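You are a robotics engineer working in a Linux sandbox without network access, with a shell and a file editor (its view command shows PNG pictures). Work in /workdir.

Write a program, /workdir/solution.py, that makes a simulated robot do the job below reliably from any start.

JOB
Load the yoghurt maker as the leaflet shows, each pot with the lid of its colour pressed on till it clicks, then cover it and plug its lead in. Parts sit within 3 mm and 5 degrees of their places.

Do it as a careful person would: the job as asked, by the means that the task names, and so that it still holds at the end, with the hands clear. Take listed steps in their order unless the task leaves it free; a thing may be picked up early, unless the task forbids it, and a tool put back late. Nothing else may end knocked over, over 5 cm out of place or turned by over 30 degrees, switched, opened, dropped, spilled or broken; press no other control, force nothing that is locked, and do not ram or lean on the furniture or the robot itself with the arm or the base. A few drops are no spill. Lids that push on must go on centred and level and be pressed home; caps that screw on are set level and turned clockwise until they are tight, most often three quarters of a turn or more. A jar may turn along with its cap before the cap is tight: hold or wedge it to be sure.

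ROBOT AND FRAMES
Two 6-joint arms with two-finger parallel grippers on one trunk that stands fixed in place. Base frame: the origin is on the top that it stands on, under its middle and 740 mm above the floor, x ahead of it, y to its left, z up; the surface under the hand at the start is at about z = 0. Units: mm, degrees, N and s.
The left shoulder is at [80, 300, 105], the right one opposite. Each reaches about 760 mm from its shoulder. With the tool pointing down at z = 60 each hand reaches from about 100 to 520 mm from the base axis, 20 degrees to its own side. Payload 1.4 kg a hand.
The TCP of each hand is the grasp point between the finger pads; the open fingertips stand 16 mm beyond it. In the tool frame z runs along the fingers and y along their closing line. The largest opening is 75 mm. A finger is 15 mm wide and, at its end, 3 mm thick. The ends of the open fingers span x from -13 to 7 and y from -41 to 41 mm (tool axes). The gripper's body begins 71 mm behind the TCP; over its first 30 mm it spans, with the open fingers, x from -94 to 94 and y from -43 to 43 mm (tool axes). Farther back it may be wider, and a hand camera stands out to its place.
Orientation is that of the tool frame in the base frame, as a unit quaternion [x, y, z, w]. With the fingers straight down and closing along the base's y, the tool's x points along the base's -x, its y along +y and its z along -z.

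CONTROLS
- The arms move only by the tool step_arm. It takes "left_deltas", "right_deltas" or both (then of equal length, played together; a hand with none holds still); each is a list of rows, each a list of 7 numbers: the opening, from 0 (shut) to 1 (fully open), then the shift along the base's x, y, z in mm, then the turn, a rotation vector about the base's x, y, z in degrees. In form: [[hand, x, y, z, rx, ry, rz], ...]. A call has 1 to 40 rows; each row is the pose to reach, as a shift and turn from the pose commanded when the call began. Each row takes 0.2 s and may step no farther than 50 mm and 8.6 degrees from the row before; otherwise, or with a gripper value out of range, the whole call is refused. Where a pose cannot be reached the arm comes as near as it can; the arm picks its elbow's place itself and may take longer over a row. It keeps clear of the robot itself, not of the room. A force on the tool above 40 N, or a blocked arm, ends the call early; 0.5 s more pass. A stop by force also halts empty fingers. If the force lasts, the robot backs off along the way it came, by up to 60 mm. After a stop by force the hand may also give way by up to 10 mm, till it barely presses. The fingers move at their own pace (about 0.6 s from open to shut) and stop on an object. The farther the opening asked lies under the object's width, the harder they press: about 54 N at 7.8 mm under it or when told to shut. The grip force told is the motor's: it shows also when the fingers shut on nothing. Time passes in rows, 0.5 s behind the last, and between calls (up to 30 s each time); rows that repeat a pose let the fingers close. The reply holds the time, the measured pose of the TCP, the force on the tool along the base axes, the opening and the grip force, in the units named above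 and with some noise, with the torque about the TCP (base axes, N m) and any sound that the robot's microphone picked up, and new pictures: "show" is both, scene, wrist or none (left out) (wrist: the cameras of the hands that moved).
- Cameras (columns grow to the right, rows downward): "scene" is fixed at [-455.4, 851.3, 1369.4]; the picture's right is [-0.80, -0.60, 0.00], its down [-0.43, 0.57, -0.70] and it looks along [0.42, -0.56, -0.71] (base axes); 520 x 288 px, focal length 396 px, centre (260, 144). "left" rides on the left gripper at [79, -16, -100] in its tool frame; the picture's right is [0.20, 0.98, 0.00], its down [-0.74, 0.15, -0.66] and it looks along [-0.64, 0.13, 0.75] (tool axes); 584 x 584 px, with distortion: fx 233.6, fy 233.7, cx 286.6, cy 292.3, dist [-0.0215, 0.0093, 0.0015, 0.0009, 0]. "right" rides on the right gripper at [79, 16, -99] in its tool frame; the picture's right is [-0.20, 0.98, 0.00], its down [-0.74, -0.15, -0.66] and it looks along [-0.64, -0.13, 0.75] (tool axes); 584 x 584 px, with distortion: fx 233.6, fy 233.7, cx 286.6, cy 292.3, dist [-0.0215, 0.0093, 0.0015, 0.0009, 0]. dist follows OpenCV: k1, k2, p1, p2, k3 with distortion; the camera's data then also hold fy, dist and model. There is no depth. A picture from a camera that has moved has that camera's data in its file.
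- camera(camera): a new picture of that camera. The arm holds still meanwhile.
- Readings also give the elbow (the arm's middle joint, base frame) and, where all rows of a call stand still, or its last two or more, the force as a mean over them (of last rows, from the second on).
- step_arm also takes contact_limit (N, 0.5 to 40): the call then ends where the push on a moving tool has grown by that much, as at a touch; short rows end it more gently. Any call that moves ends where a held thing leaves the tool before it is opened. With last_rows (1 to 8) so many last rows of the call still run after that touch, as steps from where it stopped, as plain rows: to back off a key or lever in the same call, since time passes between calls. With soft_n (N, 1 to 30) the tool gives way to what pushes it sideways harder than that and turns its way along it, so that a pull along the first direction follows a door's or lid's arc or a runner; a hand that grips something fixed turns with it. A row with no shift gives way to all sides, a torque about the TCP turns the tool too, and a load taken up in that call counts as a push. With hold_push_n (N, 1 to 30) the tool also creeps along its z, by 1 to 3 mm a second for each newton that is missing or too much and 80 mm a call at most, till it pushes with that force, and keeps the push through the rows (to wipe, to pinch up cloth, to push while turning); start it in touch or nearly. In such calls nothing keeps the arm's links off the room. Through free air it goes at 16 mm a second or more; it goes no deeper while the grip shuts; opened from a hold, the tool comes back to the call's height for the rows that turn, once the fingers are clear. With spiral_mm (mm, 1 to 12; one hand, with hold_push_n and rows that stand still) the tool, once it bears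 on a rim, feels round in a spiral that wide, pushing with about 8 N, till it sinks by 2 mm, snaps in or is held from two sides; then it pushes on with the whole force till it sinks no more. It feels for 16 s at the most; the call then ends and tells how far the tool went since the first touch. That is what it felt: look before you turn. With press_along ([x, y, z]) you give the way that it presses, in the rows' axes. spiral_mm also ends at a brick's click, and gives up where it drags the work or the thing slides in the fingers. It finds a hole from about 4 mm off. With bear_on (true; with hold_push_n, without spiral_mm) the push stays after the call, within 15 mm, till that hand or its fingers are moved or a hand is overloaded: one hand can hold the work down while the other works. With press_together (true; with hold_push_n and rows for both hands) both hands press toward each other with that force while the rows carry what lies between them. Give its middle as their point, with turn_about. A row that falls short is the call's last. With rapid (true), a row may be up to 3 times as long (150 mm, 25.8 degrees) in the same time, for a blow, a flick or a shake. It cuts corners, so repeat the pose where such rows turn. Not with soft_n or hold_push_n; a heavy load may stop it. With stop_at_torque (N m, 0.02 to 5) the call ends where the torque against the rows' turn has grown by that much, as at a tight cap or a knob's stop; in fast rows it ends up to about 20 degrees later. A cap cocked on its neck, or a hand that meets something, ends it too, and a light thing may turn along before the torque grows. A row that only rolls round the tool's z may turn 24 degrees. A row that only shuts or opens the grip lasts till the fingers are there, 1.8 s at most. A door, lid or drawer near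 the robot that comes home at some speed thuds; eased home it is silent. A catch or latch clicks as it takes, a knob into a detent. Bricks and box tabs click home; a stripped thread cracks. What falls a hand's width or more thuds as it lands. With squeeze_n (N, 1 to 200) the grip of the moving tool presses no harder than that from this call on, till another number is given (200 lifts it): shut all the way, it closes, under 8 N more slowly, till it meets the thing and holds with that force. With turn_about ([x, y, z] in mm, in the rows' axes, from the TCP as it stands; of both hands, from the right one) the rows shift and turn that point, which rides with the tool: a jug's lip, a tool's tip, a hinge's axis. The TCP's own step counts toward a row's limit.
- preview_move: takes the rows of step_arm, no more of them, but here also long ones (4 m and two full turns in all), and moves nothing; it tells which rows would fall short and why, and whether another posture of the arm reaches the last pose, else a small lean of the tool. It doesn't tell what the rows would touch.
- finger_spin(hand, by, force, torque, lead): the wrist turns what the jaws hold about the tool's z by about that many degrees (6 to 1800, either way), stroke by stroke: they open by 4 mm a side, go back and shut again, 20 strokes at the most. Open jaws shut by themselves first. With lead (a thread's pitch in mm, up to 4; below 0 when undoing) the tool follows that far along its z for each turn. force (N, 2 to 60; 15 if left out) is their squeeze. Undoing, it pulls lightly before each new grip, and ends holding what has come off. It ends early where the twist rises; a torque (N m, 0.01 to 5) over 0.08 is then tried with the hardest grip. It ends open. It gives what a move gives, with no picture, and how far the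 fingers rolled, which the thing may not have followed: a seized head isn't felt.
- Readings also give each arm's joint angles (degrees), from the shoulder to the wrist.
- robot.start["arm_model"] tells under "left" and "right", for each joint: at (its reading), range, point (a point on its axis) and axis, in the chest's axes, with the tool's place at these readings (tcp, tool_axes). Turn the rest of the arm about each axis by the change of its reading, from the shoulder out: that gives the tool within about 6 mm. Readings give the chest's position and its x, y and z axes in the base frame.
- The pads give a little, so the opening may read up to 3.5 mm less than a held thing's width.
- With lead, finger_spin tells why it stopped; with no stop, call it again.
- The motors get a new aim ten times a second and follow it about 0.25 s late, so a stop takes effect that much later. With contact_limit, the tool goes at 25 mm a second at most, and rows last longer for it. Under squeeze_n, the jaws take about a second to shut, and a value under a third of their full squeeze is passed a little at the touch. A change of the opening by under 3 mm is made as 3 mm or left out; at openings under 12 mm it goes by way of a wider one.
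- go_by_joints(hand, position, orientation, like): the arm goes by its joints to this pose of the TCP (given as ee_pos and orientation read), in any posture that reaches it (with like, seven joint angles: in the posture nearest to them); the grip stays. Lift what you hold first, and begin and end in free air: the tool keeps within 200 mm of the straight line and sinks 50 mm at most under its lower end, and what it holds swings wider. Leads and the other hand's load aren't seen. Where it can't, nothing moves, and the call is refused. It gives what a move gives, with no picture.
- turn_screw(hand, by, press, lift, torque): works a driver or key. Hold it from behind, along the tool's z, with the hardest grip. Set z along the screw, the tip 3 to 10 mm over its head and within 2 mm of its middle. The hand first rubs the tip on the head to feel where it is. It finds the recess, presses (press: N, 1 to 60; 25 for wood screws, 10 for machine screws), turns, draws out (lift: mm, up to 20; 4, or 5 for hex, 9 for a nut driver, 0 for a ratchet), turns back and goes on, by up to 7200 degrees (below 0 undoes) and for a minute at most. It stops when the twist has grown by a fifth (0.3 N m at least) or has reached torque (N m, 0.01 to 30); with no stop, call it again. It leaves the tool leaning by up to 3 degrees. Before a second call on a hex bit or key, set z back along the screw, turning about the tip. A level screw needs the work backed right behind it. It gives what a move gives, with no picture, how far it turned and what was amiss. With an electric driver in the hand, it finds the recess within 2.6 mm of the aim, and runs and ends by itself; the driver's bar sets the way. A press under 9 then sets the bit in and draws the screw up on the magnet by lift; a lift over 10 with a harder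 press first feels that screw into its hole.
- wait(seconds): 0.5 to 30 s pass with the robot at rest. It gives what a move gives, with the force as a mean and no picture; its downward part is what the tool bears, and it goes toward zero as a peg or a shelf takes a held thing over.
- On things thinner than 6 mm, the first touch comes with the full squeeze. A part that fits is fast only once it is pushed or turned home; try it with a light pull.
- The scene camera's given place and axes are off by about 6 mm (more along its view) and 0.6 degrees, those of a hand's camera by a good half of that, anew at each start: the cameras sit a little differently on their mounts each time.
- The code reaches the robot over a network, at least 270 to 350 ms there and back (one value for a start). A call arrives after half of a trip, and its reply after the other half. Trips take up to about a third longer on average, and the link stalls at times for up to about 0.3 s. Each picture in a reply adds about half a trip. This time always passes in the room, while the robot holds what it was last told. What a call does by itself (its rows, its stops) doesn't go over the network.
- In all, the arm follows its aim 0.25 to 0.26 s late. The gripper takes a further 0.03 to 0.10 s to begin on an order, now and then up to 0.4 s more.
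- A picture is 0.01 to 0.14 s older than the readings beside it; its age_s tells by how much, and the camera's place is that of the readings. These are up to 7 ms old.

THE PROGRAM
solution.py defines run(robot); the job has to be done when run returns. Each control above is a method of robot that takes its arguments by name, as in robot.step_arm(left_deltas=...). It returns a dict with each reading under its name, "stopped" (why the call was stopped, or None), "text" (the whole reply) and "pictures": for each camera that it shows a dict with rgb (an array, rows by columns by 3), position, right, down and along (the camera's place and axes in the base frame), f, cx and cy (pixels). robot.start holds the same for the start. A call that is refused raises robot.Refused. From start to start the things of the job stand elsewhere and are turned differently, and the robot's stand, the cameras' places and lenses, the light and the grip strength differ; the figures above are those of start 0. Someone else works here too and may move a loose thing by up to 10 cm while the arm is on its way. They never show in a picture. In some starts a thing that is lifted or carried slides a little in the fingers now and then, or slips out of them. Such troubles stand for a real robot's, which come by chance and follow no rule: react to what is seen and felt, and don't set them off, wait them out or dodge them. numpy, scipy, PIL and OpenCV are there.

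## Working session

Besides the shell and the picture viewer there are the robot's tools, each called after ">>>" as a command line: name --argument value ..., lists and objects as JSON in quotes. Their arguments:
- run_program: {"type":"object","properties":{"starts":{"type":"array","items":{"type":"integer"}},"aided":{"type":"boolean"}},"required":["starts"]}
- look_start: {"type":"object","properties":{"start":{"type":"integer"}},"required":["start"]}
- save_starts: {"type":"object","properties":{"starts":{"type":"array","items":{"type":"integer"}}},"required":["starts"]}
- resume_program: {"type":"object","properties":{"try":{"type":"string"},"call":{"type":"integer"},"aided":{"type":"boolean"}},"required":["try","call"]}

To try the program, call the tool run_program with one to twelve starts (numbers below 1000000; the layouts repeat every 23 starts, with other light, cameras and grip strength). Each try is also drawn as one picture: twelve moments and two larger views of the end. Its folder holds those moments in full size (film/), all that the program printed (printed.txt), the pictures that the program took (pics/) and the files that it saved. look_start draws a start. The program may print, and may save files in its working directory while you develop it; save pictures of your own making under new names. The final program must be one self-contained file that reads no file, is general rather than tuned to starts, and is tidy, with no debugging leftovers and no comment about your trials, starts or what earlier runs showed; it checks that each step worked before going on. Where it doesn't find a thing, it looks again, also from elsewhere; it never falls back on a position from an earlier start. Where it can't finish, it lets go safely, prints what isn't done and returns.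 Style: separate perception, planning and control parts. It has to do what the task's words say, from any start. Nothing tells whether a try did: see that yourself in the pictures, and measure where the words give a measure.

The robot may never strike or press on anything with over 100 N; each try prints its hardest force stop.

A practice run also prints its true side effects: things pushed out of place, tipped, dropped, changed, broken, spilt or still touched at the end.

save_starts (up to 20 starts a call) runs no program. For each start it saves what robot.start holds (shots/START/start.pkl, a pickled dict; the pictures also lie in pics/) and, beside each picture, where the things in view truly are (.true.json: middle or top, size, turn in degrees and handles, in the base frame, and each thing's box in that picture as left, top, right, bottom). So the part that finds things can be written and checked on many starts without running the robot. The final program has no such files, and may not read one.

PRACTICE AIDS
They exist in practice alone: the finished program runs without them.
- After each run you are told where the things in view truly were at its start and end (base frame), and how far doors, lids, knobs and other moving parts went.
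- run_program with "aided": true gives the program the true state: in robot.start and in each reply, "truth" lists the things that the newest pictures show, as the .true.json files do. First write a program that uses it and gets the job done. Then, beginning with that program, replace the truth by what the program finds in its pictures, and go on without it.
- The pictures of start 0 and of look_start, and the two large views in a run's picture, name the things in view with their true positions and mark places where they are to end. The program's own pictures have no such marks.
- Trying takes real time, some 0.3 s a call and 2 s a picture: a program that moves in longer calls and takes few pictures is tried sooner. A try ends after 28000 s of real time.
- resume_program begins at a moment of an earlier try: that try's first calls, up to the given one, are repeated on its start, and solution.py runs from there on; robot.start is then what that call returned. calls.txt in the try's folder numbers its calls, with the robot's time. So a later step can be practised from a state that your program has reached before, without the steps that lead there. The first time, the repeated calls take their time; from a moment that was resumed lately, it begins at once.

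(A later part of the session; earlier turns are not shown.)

```bash
cd /workdir && ls && wc -l src/* && cat src/10_head.py src/20_geometry.py src/30_view.py
```

```text
ba0.py
build.py
core.py
dev0.py
dev1.py
exp
explib.py
kin0.py
mont.py
pics
py
refine.py
runs
shots
solution.py
src
start0
tmp
   19 src/10_head.py
  140 src/20_geometry.py
  211 src/30_view.py
  176 src/40_shapes.py
  197 src/45_find.py
   90 src/50_calibrate.py
   93 src/55_scene.py
   97 src/70_control.py
 1023 total
"""Load a yoghurt maker with seven pots, lid them, cover it and plug it in.

The file has five parts: geometry, perception, planning, control and the job.
Units are mm, degrees and N. Poses are 4 x 4 matrices in the base frame.
"""
import math
from dataclasses import dataclass, replace
from itertools import product

import cv2
import numpy as np
from scipy import ndimage
from scipy.optimize import least_squares
from scipy.spatial.transform import Rotation


class Trouble(Exception):
    """A step did not work out as it should."""


# =============================================================================
# Geometry: poses and the arms' kinematics
# =============================================================================

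def turn(axis, angle):
    """Pose that turns about the x (0), y (1) or z (2) axis."""
    c, s = math.cos(math.radians(angle)), math.sin(math.radians(angle))
    i, j = (axis + 1) % 3, (axis + 2) % 3
    pose = np.eye(4)
    pose[i, i], pose[i, j], pose[j, i], pose[j, j] = c, -s, s, c
    return pose


def shift(x, y, z):
    pose = np.eye(4)
    pose[:3, 3] = x, y, z
    return pose


def twist(vector):
    """Pose from a shift and a rotation vector."""
    pose = shift(*vector[:3])
    pose[:3, :3] = cv2.Rodrigues(np.radians(np.asarray(vector[3:], float)))[0]
    return pose


def untwist(pose):
    return np.r_[pose[:3, 3], Rotation.from_matrix(pose[:3, :3]).as_rotvec(degrees=True)]


def inverse(pose):
    return np.linalg.inv(pose)


def apply(pose, points):
    return np.asarray(points, float) @ pose[:3, :3].T + pose[:3, 3]


def difference(start, end):
    """Shift and rotation vector from one pose to another, in base axes."""
    return np.r_[end[:3, 3] - start[:3, 3], untwist(end @ inverse(start))[3:]]


def moved(pose, change):
    """The inverse of difference."""
    result = twist(np.r_[0, 0, 0, change[3:]]) @ pose
    result[:3, 3] = pose[:3, 3] + change[:3]
    return result


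def line(start, end, step=25.0, swing=4.5):
    """Poses along a straight move, without its start."""
    change = difference(start, end)
    count = max(1, math.ceil(length(change[:3]) / step), math.ceil(length(change[3:]) / swing))
    return [moved(start, change * (index + 1) / count) for index in range(count)]


def raised(pose, height):
    return shift(0, 0, height) @ pose


def length(vector):
    return float(np.linalg.norm(vector))


def bearing(vector):
    return math.degrees(math.atan2(vector[1], vector[0]))


def unit(angle):
    """Level unit vector(s) of a bearing."""
    a = np.radians(angle)
    return np.stack([np.cos(a), np.sin(a), np.zeros_like(a)], -1)


def wrap(angle, period=360.0):
    return (angle + period / 2) % period - period / 2


def lean(pose):
    """Angle between a pose's z axis and the vertical."""
    return math.degrees(math.acos(np.clip(pose[2, 2], -1, 1)))


def standing(place, yaw=0.0):
    return shift(*place) @ turn(2, yaw)


DOWN = np.diag([-1.0, 1.0, -1.0, 1.0])
UP = np.array([0.0, 0.0, 1.0])


def hand_pose(place, heading, tilt, roll=0.0):
    """Fingers down, leant by tilt towards heading; the camera trails behind."""
    return standing(place, heading) @ turn(1, -tilt) @ turn(2, roll) @ DOWN


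class Linkage:
    """The six moving joints of one arm."""
    LOW = np.array([-148.0, -88, 2, -88, 2, -118])
    HIGH = np.array([173.0, 118, 175, 88, 178, 118])
    SHOULDER, UPPER, FORE, RISE, WRIST = (20, 0, 105), 264.0, 245.0, 60.0, 74.0
    TOOL = np.array([44.0, 0.0, 166.3])

    def __init__(self, name):
        self.side = 1 if name == "right" else -1
        self.base = np.array([60.0, -300.0 * self.side, 0.0])

    def frames(self, q):
        """Poses at the shoulder, elbow, forearm's end, wrist and tool."""
        s = self.side
        shoulder = standing(self.base, s * q[0]) @ shift(*self.SHOULDER) @ turn(1, q[1])
        elbow = shoulder @ shift(0, 0, self.UPPER) @ turn(1, q[2] - 90)
        fore = elbow @ shift(self.FORE, 0, self.RISE) @ turn(1, q[3] - 90)
        wrist = fore @ shift(0, 0, -self.WRIST) @ turn(0, s * (90 - q[4])) @ turn(2, -s * q[5]) @ DOWN
        return shoulder, elbow, fore, wrist, wrist @ shift(*self.TOOL)

    def forward(self, q):
        return self.frames(q)[-1]

    def joints(self, pose):
        """Joint angles for a tool pose, whatever their limits; None if too far."""
        wrist = pose[:3, 3] - pose[:3, :3] @ self.TOOL - self.base
        swing = bearing(wrist)
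        m = turn(2, -swing) @ pose @ DOWN
        pitch = math.atan2(m[0, 2], m[2, 2])
        x = math.hypot(wrist[0], wrist[1]) - self.SHOULDER[0] + self.WRIST * math.sin(pitch)
        z = wrist[2] - self.SHOULDER[2] + self.WRIST * math.cos(pitch)
        fore = math.hypot(self.FORE, self.RISE)
        cosine = (x * x + z * z - self.UPPER ** 2 - fore ** 2) / (2 * self.UPPER * fore)
        if abs(cosine) > 1:
            return None
        bend = math.acos(cosine)
        q2 = math.atan2(x, z) - math.atan2(fore * math.sin(bend), self.UPPER + fore * cosine)
        q3 = bend + math.atan2(self.RISE, self.FORE)
        q5 = math.pi / 2 + self.side * math.asin(np.clip(m[1, 2], -1, 1))
        q6 = -self.side * math.atan2(m[1, 0], m[1, 1])
        return np.degrees([self.side * math.radians(swing), q2, q3, pitch - q2 - q3 + math.pi, q5, q6])


# =============================================================================
# Perception: pictures and edge fitting
# =============================================================================

# An edge's tone is the mix of R, G and B that drops from its inside to its outside.
ANY, LIGHT, DARK = (0, 0, 0), (0.33, 0.33, 0.33), (-0.33, -0.33, -0.33)
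TONES = {"yellow": (0.7, 0.1, -0.8), "purple": (0.6, -1.0, 0.4), "white": (0.8, 0, 0), "green": (-0.3, 0.9, -1.0)}

# One finger, from its gripping face, and the hand's body, in the tool frame.
FINGER = np.array([[6.5, 0, 16], [-6.5, 0, 16], [6.5, 2.5, 16], [-6.5, 2.5, 16], [11, 0, -71],
                   [11, 21.5, -57], [11, 21.5, -71], [-62, 0, -66], [-62, 21.5, -66]])
FULL_OPENING = 75.0


def finger_corners(opening):
    return [(FINGER + [0, opening / 2, 0]) * [1, side, 1] for side in (1, -1)]


class View:
    """A hand camera's picture, white-balanced on the grey of the gripper."""
    GREY_PATCH = np.s_[480:580, 262:332]
    BODY = np.s_[392:, 80:505]

    def __init__(self, picture, mount, tool, opening):
        self.picture, self.mount, self.tool, self.opening = picture, mount, tool, opening
        self.focal = np.array([picture["f"], picture.get("fy", picture["f"])])
        self.centre = np.array([picture["cx"], picture["cy"]])
        self.distortion = picture.get("dist", [0.0] * 5)
        rgb = cv2.GaussianBlur(np.asarray(picture["rgb"], np.float32), (0, 0), 0.7)
        grey = rgb[self.GREY_PATCH].mean((0, 1))
        gain = grey.mean() / grey
        self.image = np.minimum(rgb * gain, 255 * gain.min()).astype(np.float32)
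        self.classes, self.level = self._classify(grey.mean())
        self.clear = self._clear_of_hand()
        self.blockers = []

    def _classify(self, grey):
        """Colour class masks, and the table's brightness."""
        red, green, blue = cv2.split(self.image + 12)
        a, b = np.log(red / green), np.log(blue / green)
        table = (a < -0.2) & (np.abs(b) < 0.12)
        level = float(np.median(green[table])) if table.sum() > 3000 else 2.3 * grey + 12
        neutral = (np.abs(a) < 0.17) & (np.abs(b) < 0.2)
        masks = {"table": table,
                 "yellow": (b < -0.33) & (a > -0.2) & (a < 0.33) & (red > 0.55 * level),
                 "purple": (b > 0.2) & (a > 0.08),
                 "green": (a < -0.25) & (b < -0.14),
                 "pale": neutral & (red > 0.7 * level),
                 "white": neutral & (red > min(1.05 * level, 215)),
                 "dark": neutral & (green < 0.62 * level)}
        return {name: mask.astype(np.float32) for name, mask in masks.items()}, level

    def _clear_of_hand(self):
        hand = np.zeros(self.image.shape[:2], np.uint8)
        for corners in finger_corners(self.opening):
            pixels = self.project(apply(self.tool, corners))
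            cv2.fillConvexPoly(hand, cv2.convexHull(np.round(pixels).astype(np.int32)), 1)
        hand[self.BODY] = 1
        hand[[0, -1]] = hand[:, [0, -1]] = 1
        return 1 - cv2.dilate(hand, np.ones((7, 7), np.uint8)).astype(np.float32)

    @property
    def camera(self):
        return self.tool @ self.mount

    @property
    def eye(self):
        return self.camera[:3, 3]

    def project(self, points):
        camera = self.camera
        local = (np.asarray(points, float) - camera[:3, 3]) @ camera[:3, :3]
        depth = np.maximum(local[..., 2], 1e-3)
        x, y = np.clip(local[..., 0] / depth, -2, 2), np.clip(local[..., 1] / depth, -2, 2)
        k1, k2, p1, p2, k3 = self.distortion
        r = x * x + y * y
        lens = np.stack([x * k + 2 * p1 * x * y + p2 * (r + 2 * x * x),
                         y * k + p1 * (r + 2 * y * y) + 2 * p2 * x * y], -1)
        return lens * self.focal + self.centre

    @staticmethod
    def sample(layer, pixels, how=cv2.INTER_LINEAR):
        grid = np.asarray(pixels, np.float32)
        flat = grid.reshape(-1, grid.shape[-2], 2)
        return cv2.remap(layer, flat, None, how).reshape(grid.shape[:-1] + layer.shape[2:])

    def sees(self, points):
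        """Which points are in the picture and hidden by neither hand nor blockers."""
        seen = self.sample(self.clear, self.project(points)) > 0.99
        for pose, radius, height in self.blockers:
            local = inverse(pose)
            seen &= ~crosses_cylinder(apply(local, self.eye), apply(local, points), radius, height)
        return seen

    def share(self, name, points):
        """Share of the visible points that are of a colour class; nan if most are hidden."""
        seen = self.sees(points)
        if seen.mean() < 0.35:
            return math.nan
        return float(self.sample(self.classes[name], self.project(points))[seen].mean())

    def find_edges(self, pixels, normals, tones, reach):
        """Offsets along the normals to the best edge within reach, and its contrast."""
        steps = np.arange(-reach - 1.25, reach + 1.3, 0.25)
        profile = self.sample(self.image, pixels[:, None] + normals[:, None] * steps[:, None], cv2.INTER_CUBIC)
        drop = profile[:, :-8] - profile[:, 8:]
        toned = np.einsum("nsc,nc->ns", drop, tones)
        strength = np.where(tones.any(1)[:, None], toned, np.linalg.norm(drop, axis=2) / 1.7) / self.level
        before, at, after = strength[:, :-2], strength[:, 1:-1], strength[:, 2:]
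        steps = steps[5:-5]
        peaks = np.where((at >= before) & (at > after), at, 0)
        best = np.arange(len(at)), np.argmax(peaks * np.exp(-0.6 * (steps / reach) ** 2), 1)
        bend = np.minimum(before[best] - 2 * at[best] + after[best], -1e-9)
        return steps[best[1]] + np.clip((before[best] - after[best]) / bend, -1, 1) / 8, peaks[best]


def crosses_cylinder(eye, points, radius, height):
    """Which sight lines from the eye to the points pass through an upright cylinder."""
    ray = points - eye
    a = np.maximum(ray[..., 0] ** 2 + ray[..., 1] ** 2, 1e-9)
    b = ray[..., :2] @ eye[:2] / a
    root = np.sqrt(np.maximum(b * b - (eye[:2] @ eye[:2] - radius ** 2) / a, 0))
    rise = np.where(np.abs(ray[..., 2]) < 1e-9, 1e-9, ray[..., 2])
    foot, top = -eye[2] / rise, (height - eye[2]) / rise
    enter = np.maximum(np.maximum(-b - root, np.minimum(foot, top)), 0)
    leave = np.minimum(np.minimum(-b + root, np.maximum(foot, top)), 1)
    return leave > enter


def edge(start, end, tone, count=8):
    """Samples of a straight edge that has its inside on the left, as rows (point, tangent, tone)."""
    start, end = np.asarray(start, float), np.asarray(end, float)
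    points = start + np.outer((np.arange(count) + 1) / (count + 1), end - start)
    return np.c_[points, np.tile(np.r_[(end - start) / length(end - start), tone], (count, 1))]


def arc(radius, z, tone, eye=None, side=0, centre=(0, 0, 0), count=48):
    """Samples of a level circle: all of it, or its side that faces (1) or shuns (-1) the eye."""
    angles = np.arange(count) * 360 / count
    points = np.add(centre, radius * unit(angles)) + z * UP
    rows = np.c_[points, unit(angles + 90), np.tile(tone, (count, 1))]
    if side:
        sight = (eye - points) / np.linalg.norm(eye - points, axis=1)[:, None]
        rows = rows[side * (sight * unit(angles)).sum(1) > 0.03]
    return rows


@dataclass
class Fit:
    pose: np.ndarray
    share: float        # of the visible edge samples that the picture confirms
    count: int          # of confirmed samples
    spread: np.ndarray  # remaining uncertainty along and about the thing's axes


def fit_edges(view, shape, start, freedom, reaches=(8, 5, 3, 2), faint=0.03, masked=True):
    """Move a shape from its start pose till its edges lie on those of the picture.

    shape(eye) gives the edge samples seen from an eye in its own frame; freedom holds
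    the expected errors of the start pose, as a shift and a turn in that frame.
    """
    freedom = np.maximum(np.asarray(freedom, float), 1e-3)
    x, nudges = np.zeros(6), np.eye(6) * 0.01
    for reach in reaches:
        pose = start @ twist(x)
        rows = shape(apply(inverse(pose), view.eye))
        if masked and len(rows):
            rows = rows[view.sees(apply(pose, rows[:, :3]))]
        if len(rows) < 6:
            return Fit(start, 0.0, 0, freedom)
        points = rows[:, :3]
        pixels = view.project(apply(pose, points))
        along = view.project(apply(pose, points + 0.1 * rows[:, 3:6])) - pixels
        normals = along[:, ::-1] * [-1, 1] / np.maximum(np.linalg.norm(along, axis=1), 1e-9)[:, None]
        offsets, contrast = view.find_edges(pixels, normals, rows[:, 6:], reach)
        slopes = np.stack([((view.project(apply(start @ twist(x + nudge), points)) - pixels) * normals).sum(1)
                           for nudge in nudges], 1) / 0.01
        step, scale = np.zeros(6), max(0.5, reach / 4)
        for width in (4, 2, 1, 1):
            misses = offsets - slopes @ step
            weights = (contrast > faint) / (1 + (misses / (scale * width)) ** 2) / (2 * scale) ** 2
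            information = slopes.T @ (slopes * weights[:, None]) + np.diag(freedom ** -2)
            step = np.linalg.solve(information, slopes.T @ (weights * offsets) - x / freedom ** 2)
        x = x + step
    good = (contrast > faint) & (np.abs(offsets - slopes @ step) < 0.8)
    return Fit(start @ twist(x), float(good.mean()), int(good.sum()), np.sqrt(np.diag(np.linalg.inv(information))))


def finger_edges(_eye):
    """The outline of the fully open fingers."""
    near, far, outer = [6.55, 37.5, 15.9], [-6.5, 37.5, 15.9], [6.55, 40, 15.9]
    bend, root, knee, hip = [-16.6, 37.5, 1.6], [-41.2, 37.5, -35.2], [9, 43.4, -14.2], [10.4, 52.7, -40]
    rows = np.vstack([edge(near, far, DARK, 3), edge(far, bend, DARK, 5), edge(bend, root, DARK, 9),
                      edge(knee, outer, DARK, 8), edge(hip, knee, DARK, 10), edge(outer, near, DARK, 1)])
    return np.vstack([rows, rows * [1, -1, 1, -1, 1, -1, 1, 1, 1]])


def measure_mount(views):
    """The camera's true place on the hand, from where the open fingers show in the pictures."""
    errors = []
    for view in views:
        fit = fit_edges(view, finger_edges, view.tool, [3.3, 3.3, 3.5, 0.35, 0.35, 0.35],
                        (16, 12, 8, 5, 3, 2), masked=False)
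        if fit.share > 0.6:
            errors.append(untwist(inverse(fit.pose) @ view.camera @ inverse(views[0].mount)))
    if not errors:
        raise Trouble("the fingers are not to be seen in the hand camera")
    return twist(np.median(errors, 0)) @ views[0].mount
```

```bash
cd /workdir && cat src/40_shapes.py src/45_find.py
```

```text
# =============================================================================
# Perception: the shapes of the things
# =============================================================================

# A thing's frame lies in the middle of its foot. The maker's x points to its socket, the plug's to its nose.
RADIUS = {"pot": 27.3, "lid": 28.0, "maker": 115.0, "cover": 107.0, "plug": 24.0}
HEIGHT = {"pot": 64.0, "lid": 16.0, "maker": 52.0, "cover": 84.0, "plug": 16.0}
MIDDLE = {"pot": 58.0, "lid": 8.0, "maker": 44.0, "cover": 75.0, "plug": 8.0}
WELLS = np.vstack([np.zeros(3), 72 * unit(np.arange(6) * 60.0)])
WELL_FLOOR, DECK, FILL_LEVEL, LID_SEAT = 24.0, 44.0, 58.0, 76.5
PLUG_SEAT = standing((149.0, 0.0, 14.0), 180)
PLUG_NOSE = 11.0
PLUG_BOXES = [((-15.6, -9.4, 0.5), (15.6, 9.4, 15.6)), ((15, -6.8, 4.5), (26.8, 6.8, 11.5)),
              ((-27, -3.5, 5), (-15, 3.5, 11))]


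@dataclass(eq=False)
class Thing:
    kind: str
    colour: str
    pose: np.ndarray
    error: float = 10.0     # how far its place may be off
    support: float = 0.0    # how much the pictures vouch for it

    @property
    def place(self):
        return self.pose[:3, 3]

    @property
    def name(self):
        return f"{self.colour} {self.kind}" if self.kind in ("pot", "lid") else self.kind

    @property
    def blocker(self):
        """The cylinder that it hides things behind."""
        if self.kind == "cover":
            return raised(self.pose, 60), 16.0, 24.0
        return self.pose, RADIUS[self.kind], HEIGHT[self.kind]

    @property
    def solids(self):
        """Upright cylinders (x, y, radius, top) that fill it out."""
        parts = {"maker": [(0, 0, 115, DECK), (117, 0, 22, 36), (0, 85, 45, 42)],
                 "cover": [(0, 0, 107, 52), (0, 0, 85, 61), (0, 0, 16, 84)]}
        return [(*apply(self.pose, (x, y, 0))[:2], radius, self.place[2] + top)
                for x, y, radius, top in parts.get(self.kind, [(0, 0, RADIUS[self.kind], HEIGHT[self.kind])])]

    def edges(self, eye):
        """Samples of its edges that show from an eye in its own frame."""
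        if self.kind in ("pot", "lid"):
            return (pot_edges if self.kind == "pot" else lid_edges)(eye, self.colour)
        return {"maker": maker_edges, "cover": knob_edges, "plug": plug_edges}[self.kind](eye)


def flanks(radius, foot, top, tone, eye, count=4):
    """The two upright outlines of a cylinder."""
    half = math.degrees(math.acos(min(1.0, radius / length(eye[:2]))))
    left, right = radius * unit(bearing(eye) - half), radius * unit(bearing(eye) + half)
    return np.vstack([edge(left + top * UP, left + foot * UP, tone, count),
                      edge(right + foot * UP, right + top * UP, tone, count)])


def lid_edges(eye, colour):
    tone = TONES[colour]
    return np.vstack([arc(27.6, 14.7, tone, eye, -1), arc(27.6, 0.5, tone, eye, 1)])


def pot_edges(eye, colour):
    """The yoghurt's surface and the label."""
    tone = np.array(TONES[colour])
    rows = [arc(21.5, FILL_LEVEL, TONES["white"], eye, -1)]
    if colour == "white":
        return np.vstack(rows + [arc(21.5, FILL_LEVEL, LIGHT, eye, 1, count=24)])
    return np.vstack(rows + [arc(27.3, 44.1, -tone, eye, 1), arc(27.3, 23.8, tone, eye, 1),
                             flanks(27.3, 23.8, 44.1, tone, eye)])


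def maker_edges(eye):
    rows = [arc(114.7, 51.3, ANY, eye, -1, count=90)]
    for well in WELLS:
        rows += [arc(29.7, DECK, ANY, eye, 1, well, 30), arc(28.2, 41.2, ANY, eye, -1, well, 30)]
    return np.vstack(rows)


def knob_edges(eye):
    return np.vstack([arc(14.0, 83.8, ANY, eye, -1, count=32), flanks(15.7, 69.5, 82.5, ANY, eye, 6),
                      arc(11.7, 60.3, (-0.6, 0, -0.6), eye, 1, count=32)])


def crosses_box(eye, points, low, high):
    """Which sight lines through the points meet a box, before or behind them."""
    ray = points - eye
    ray = np.where(np.abs(ray) < 1e-9, 1e-9, ray)
    one, other = (low - eye) / ray, (high - eye) / ray
    return np.minimum(one, other).max(1) < np.maximum(one, other).min(1)


def box_outline(boxes, tone, eye, spacing):
    """The outline of a group of boxes, each given by two opposite corners."""
    rows = [np.zeros((0, 9))]
    for (low, high), axis, out_i, out_j in product(boxes, range(3), (-1, 1), (-1, 1)):
        i, j = (axis + 1) % 3, (axis + 2) % 3
        start = np.array(low, float)
        start[i], start[j] = (high if out_i > 0 else low)[i], (high if out_j > 0 else low)[j]
        end = start.copy()
        end[axis] = high[axis]
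        faces_i, faces_j = (eye - start)[i] * out_i > 0, (eye - start)[j] * out_j > 0
        if faces_i == faces_j:
            continue
        if (out_i * out_j > 0) != faces_i:
            start, end = end, start
        part = edge(start, end, tone, max(1, int(length(end - start) / spacing) - 1))
        for other in boxes:
            if other != (low, high):
                part = part[~crosses_box(eye, part[:, :3], np.subtract(other[0], 0.7), np.add(other[1], 0.7))]
        rows.append(part)
    return np.vstack(rows)


def plug_edges(eye):
    return box_outline(PLUG_BOXES, (0, -0.5, -0.5), eye, 2.5)


def boss_edges(eye):
    """The outline of the socket's boss where it stands out against the table."""
    rows = box_outline([((105, -16.7, 8.7), (132.4, 16.7, 35.3))], TONES["white"], eye, 1.5)
    return rows[~crosses_cylinder(eye, eye + 2 * (rows[:, :3] - eye), RADIUS["maker"] + 1.5, HEIGHT["maker"] + 1)]


def stack_edges(parts, eye):
    """The edges of things that stand together in the maker's frame and hide each other."""
    every = []
    for part in parts:
        rows = part.edges(apply(inverse(part.pose), eye))
        rows[:, :3], rows[:, 3:6] = apply(part.pose, rows[:, :3]), rows[:, 3:6] @ part.pose[:3, :3].T
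        for other in parts:
            if other is not part and other.kind in ("pot", "lid"):
                rows = rows[~crosses_cylinder(eye - other.place, rows[:, :3] - other.place,
                                              RADIUS[other.kind], HEIGHT[other.kind])]
        every.append(rows)
    return np.vstack(every)


def rings(radii, z, count=16):
    return np.vstack([radius * unit(np.arange(count) * 360 / count) + z * UP for radius in radii])


def front(radius, levels, eye):
    """Points on the side of a cylinder that faces the eye."""
    return np.vstack([radius * unit(bearing(eye) + np.linspace(-50, 50, 9)) + z * UP for z in levels])


def looks_right(view, thing):
    """Whether the picture has the thing's colours where they belong."""
    eye = apply(inverse(thing.pose), view.eye)
    colour = "pale" if thing.colour == "white" else thing.colour

    def share(name, points):
        return view.share(name, apply(thing.pose, points))

    if thing.kind == "pot":
        steep = eye[2] - FILL_LEVEL > 3.5 * length(eye[:2])
        label = front(27, (28, 34, 40), eye)
        if colour == "pale":
            labelled = not steep and share("pale", label) + share("dark", label) > 0.75
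        else:
            labelled = share(colour, label) > 0.5
        return labelled and share("pale", rings((6, 12, 17), FILL_LEVEL)) > 0.85
    if thing.kind == "lid":
        return share(colour, rings((6, 13, 19, 24), 15)) > 0.85 and not share(colour, front(38, (0,), eye)) > 0.5
    if thing.kind == "cover":
        return share("green", front(14, (71, 75, 79), eye)) > 0.6 and share("green", rings((45, 70, 95), 55)) < 0.15
    beside = [(x, y, 0) for x in (-12, 0, 12, 24) for y in (-30, 30)]
    return share("dark", rings((3, 6), 16, 8)) > 0.8 and share("table", beside) > 0.45


# =============================================================================
# Perception: finding things in pictures
# =============================================================================

CELL, SIGHT = 5.0, 880.0
GRID = np.stack(np.meshgrid(np.arange(-120, 950, CELL), np.arange(-900, 901, CELL), [0.0], indexing="ij"), -1)[:, :, 0]


def overhead(view, name, z):
    """A colour class as seen from above on a level plane, and where that plane is seen."""
    pixels = view.project(GRID + z * UP)
    seen = view.sample(view.clear, pixels) * (np.linalg.norm(GRID - view.eye, axis=2) < SIGHT)
    return view.sample(view.classes[name], pixels) * seen, seen


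def overhead_of_all(views, name, z):
    parts = [overhead(view, name, z) for view in views]
    seen = sum(part[1] for part in parts)
    return sum(part[0] for part in parts) / np.maximum(seen, 1), np.minimum(seen, 1)


def ring_share(layer, inner, outer, least=0.5):
    """For each cell, the class's share in a ring round it; nan where too little is seen."""
    steps = np.arange(-(outer // CELL), outer // CELL + 1) * CELL
    distance = np.hypot(*np.meshgrid(steps, steps))
    kernel = ((distance >= inner) & (distance <= outer)).astype(np.float32)
    hits, seen = (cv2.filter2D(part, -1, kernel / kernel.sum(), borderType=cv2.BORDER_CONSTANT) for part in layer)
    return np.where(seen > least, hits / np.maximum(seen, 1e-6), np.nan)


def peaks(score, least, apart, most):
    """Places of the best local maxima of a score over the grid."""
    score = cv2.GaussianBlur(np.nan_to_num(score, nan=0.0), (0, 0), 1)
    cells = np.argwhere((score == ndimage.maximum_filter(score, int(apart / CELL))) & (score > least))
    places = []
    for cell in sorted(map(tuple, cells), key=lambda cell: -score[cell]):
        if all(length(GRID[cell] - other) > apart / 2 for other in places):
            places.append(GRID[cell])
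    return places[:most]


def round_spots(view, name, z, radius, most, margin=8):
    """Places where a colour class fills a disc and little of the ring round it, the nearest first."""
    layer = overhead(view, name, z)
    inside, around = ring_share(layer, 0, radius), ring_share(layer, radius + margin, radius + margin + 8, 0.3)
    return sorted(peaks(np.where(inside > 0.6, inside - around, 0), 0.3, 45, most),
                  key=lambda place: length(place - view.eye))


@dataclass(eq=False)
class Sighting:
    """One thing in one picture."""
    view: View
    kind: str
    colour: str
    local: np.ndarray   # its middle in the camera's frame
    yaw: float
    share: float

    @property
    def place(self):
        """Where its sight line puts its foot on the table."""
        ray = self.view.camera[:3, :3] @ self.local
        return (self.view.eye + ray * (MIDDLE[self.kind] - self.view.eye[2]) / ray[2]) * [1, 1, 0]

    @property
    def error(self):
        """How far that place may be off."""
        return 1 + 0.008 * length(self.local) ** 2 / max(self.view.eye[2] - MIDDLE[self.kind], 1)


def sighting(view, thing, share):
    local = apply(inverse(view.camera) @ thing.pose, MIDDLE[thing.kind] * UP)
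    return Sighting(view, thing.kind, thing.colour, local, bearing(thing.pose[:, 0]), share)


def reaches_for(view, place, doubt):
    """Search widths in pixels that narrow down from a doubt in mm."""
    widest = 2 + 1.2 * doubt * view.focal[0] / length(view.eye - place)
    return [reach for reach in (24, 16, 10, 6, 4) if reach < widest + 2] + [3, 2, 2]


def fit_standing(view, thing, doubt, rise):
    """A thing on the table as this picture has it, with the share of its edges found; None if it is not there."""
    freedom = [doubt, doubt, rise, 0, 0, 12 if thing.kind == "plug" else 0]
    fit = fit_edges(view, thing.edges, thing.pose, freedom, reaches_for(view, thing.place, doubt))
    found = replace(thing, pose=fit.pose)
    if fit.share > 0.55 and fit.count >= 14 and abs(found.place[2]) < 4 + 3 * rise and looks_right(view, found):
        return found, fit.share
    return None


def plug_ways(view, place):
    """The likeliest turns of a plug lying here: its lead leaves at the tail."""
    def evidence(yaw):
        pose = standing(place, yaw)
        body = [(x, y, 10) for x in (-12, 0, 12) for y in (-6, 0, 6)] + [(22, 0, 8), (-22, 0, 8), (-30, 0, 5)]
        around = [(x, y, 4) for x in (-10, 0, 10) for y in (-19, 19)] + [(40, y, 4) for y in (-8, 0, 8)]
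        return np.nan_to_num(view.share("dark", apply(pose, body)) - view.share("dark", apply(pose, around)))

    best = max(range(0, 360, 15), key=evidence)
    return best, best + 180


def has_lead(view, plug):
    """Whether more that is dark lies behind the plug than before it."""
    def dark(x):
        points = [(x * ahead, y, 4) for ahead in (36, 42, 48, 54) for y in range(-14, 15, 2)]
        return np.nan_to_num(1 - view.share("table", apply(plug.pose, points)))

    return dark(-1) > dark(1) + 0.03


def candidates(view):
    """Guesses at things in a picture, as lists of alternatives."""
    for place in round_spots(view, "white", FILL_LEVEL, 19, 14):
        label = place + front(27, (28, 34, 40), view.eye - place)
        colours = [colour for colour in ("yellow", "purple") if view.share(colour, label) > 0.15] or ["white"]
        yield [Thing("pot", colour, standing(place)) for colour in colours]
    for colour in ("yellow", "purple", "white"):
        for place in round_spots(view, colour, 10, 26, 8):
            yield [Thing("lid", colour, standing(place))]
    for place in round_spots(view, "green", MIDDLE["cover"], 13, 4, 20):
        yield [Thing("cover", "green", standing(place))]
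    for place in round_spots(view, "dark", 10, 9, 4, 22):
        yield [Thing("plug", "dark", standing(place, yaw)) for yaw in plug_ways(view, place)]


def find_things(view, slack):
    """Sightings of loose things; slack is the doubt in the camera's tilt, in degrees."""
    found, blockers = [], list(view.blockers)
    for guesses in candidates(view):
        rise = 1.5 + math.radians(slack) * length(guesses[0].place - view.eye)
        fits = [fit for fit in (fit_standing(view, guess, rise + 8, rise) for guess in guesses)
                if fit and (fit[0].kind != "plug" or has_lead(view, fit[0]))]
        if fits:
            thing, share = max(fits, key=lambda fit: fit[1])
            found.append(sighting(view, thing, share))
            view.blockers.append(thing.blocker)
    view.blockers = blockers
    return found


def group(sightings, gate):
    """Sort sightings into groups that show the same thing."""
    groups = []
    for one in sorted(sightings, key=lambda one: one.error):
        near = [(length(one.place - members[0].place), index) for index, members in enumerate(groups)
                if (members[0].kind, members[0].colour) == (one.kind, one.colour)
                and all(other.view is not one.view for other in members)]
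        if near and min(near)[0] < gate(one):
            groups[min(near)[1]].append(one)
        else:
            groups.append([one])
    return groups


def fit_maker(view, pose, doubt, shape=maker_edges):
    """The maker's pose in this view, starting from one that may be off by doubt."""
    return fit_edges(view, shape, pose, [doubt, doubt, 2.5, 0.6, 0.6, doubt * 0.7], reaches_for(view, pose[:3, 3], doubt))


def socket_evidence(views, pose):
    """How well a boss and, a quarter turn on, a panel stand out from the maker in this pose."""
    boss = [[x, y, 28.0] for x in (120, 124, 128) for y in (-9, 0, 9)]
    panel = [[x, 119.0, z] for x in (-30, -20, -10, 0, 10, 20, 30) for z in (14, 22, 30)]
    beside = [[x, y, 28.0] for x in (124, 128) for y in (-32, -28, 28, 32)]
    score = 0.0
    for view in views:
        kept, view.blockers = view.blockers, [(pose, RADIUS["maker"], HEIGHT["maker"])]
        score += np.nan_to_num(view.share("table", apply(pose, beside)) - 2 * view.share("table", apply(pose, boss)))
        score += np.nan_to_num(2 * view.share("green", apply(pose, panel)))
        view.blockers = kept
    return score


def find_maker(views):
    """The empty maker's pose, or None."""
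    inside = ring_share(overhead_of_all(views, "pale", DECK), 0, 100)
    around = ring_share(overhead_of_all(views, "table", DECK), 125, 150, 0.3)
    for place in peaks(np.where(inside > 0.6, inside + around, 0), 0.9, 150, 3):
        whole = apply(standing(place), rings((50, 100), DECK))
        best = max(views, key=lambda view: view.sees(whole).mean() / length(view.eye - place))
        fit = max((fit_maker(best, standing(place, yaw), 12) for yaw in range(0, 60, 10)), key=lambda fit: fit.count)
        if fit.share > 0.55 and fit.count > 60:
            pose = standing(fit.pose[:3, 3] * [1, 1, 0], bearing(fit.pose[:, 0]))
            return max((pose @ turn(2, 60 * k) for k in range(6)), key=lambda pose: socket_evidence(views, pose))
    return None


def maker_sightings(views, pose):
    """For every other outer well, its sightings in the views that show the maker well."""
    fits = [(view, fit_maker(view, pose, 6)) for view in views]
    return [[sighting(view, Thing("maker", "white", fit.pose @ shift(*well)), fit.share)
             for view, fit in fits if fit.share > 0.55 and fit.count > 70] for well in WELLS[1::2]]
```

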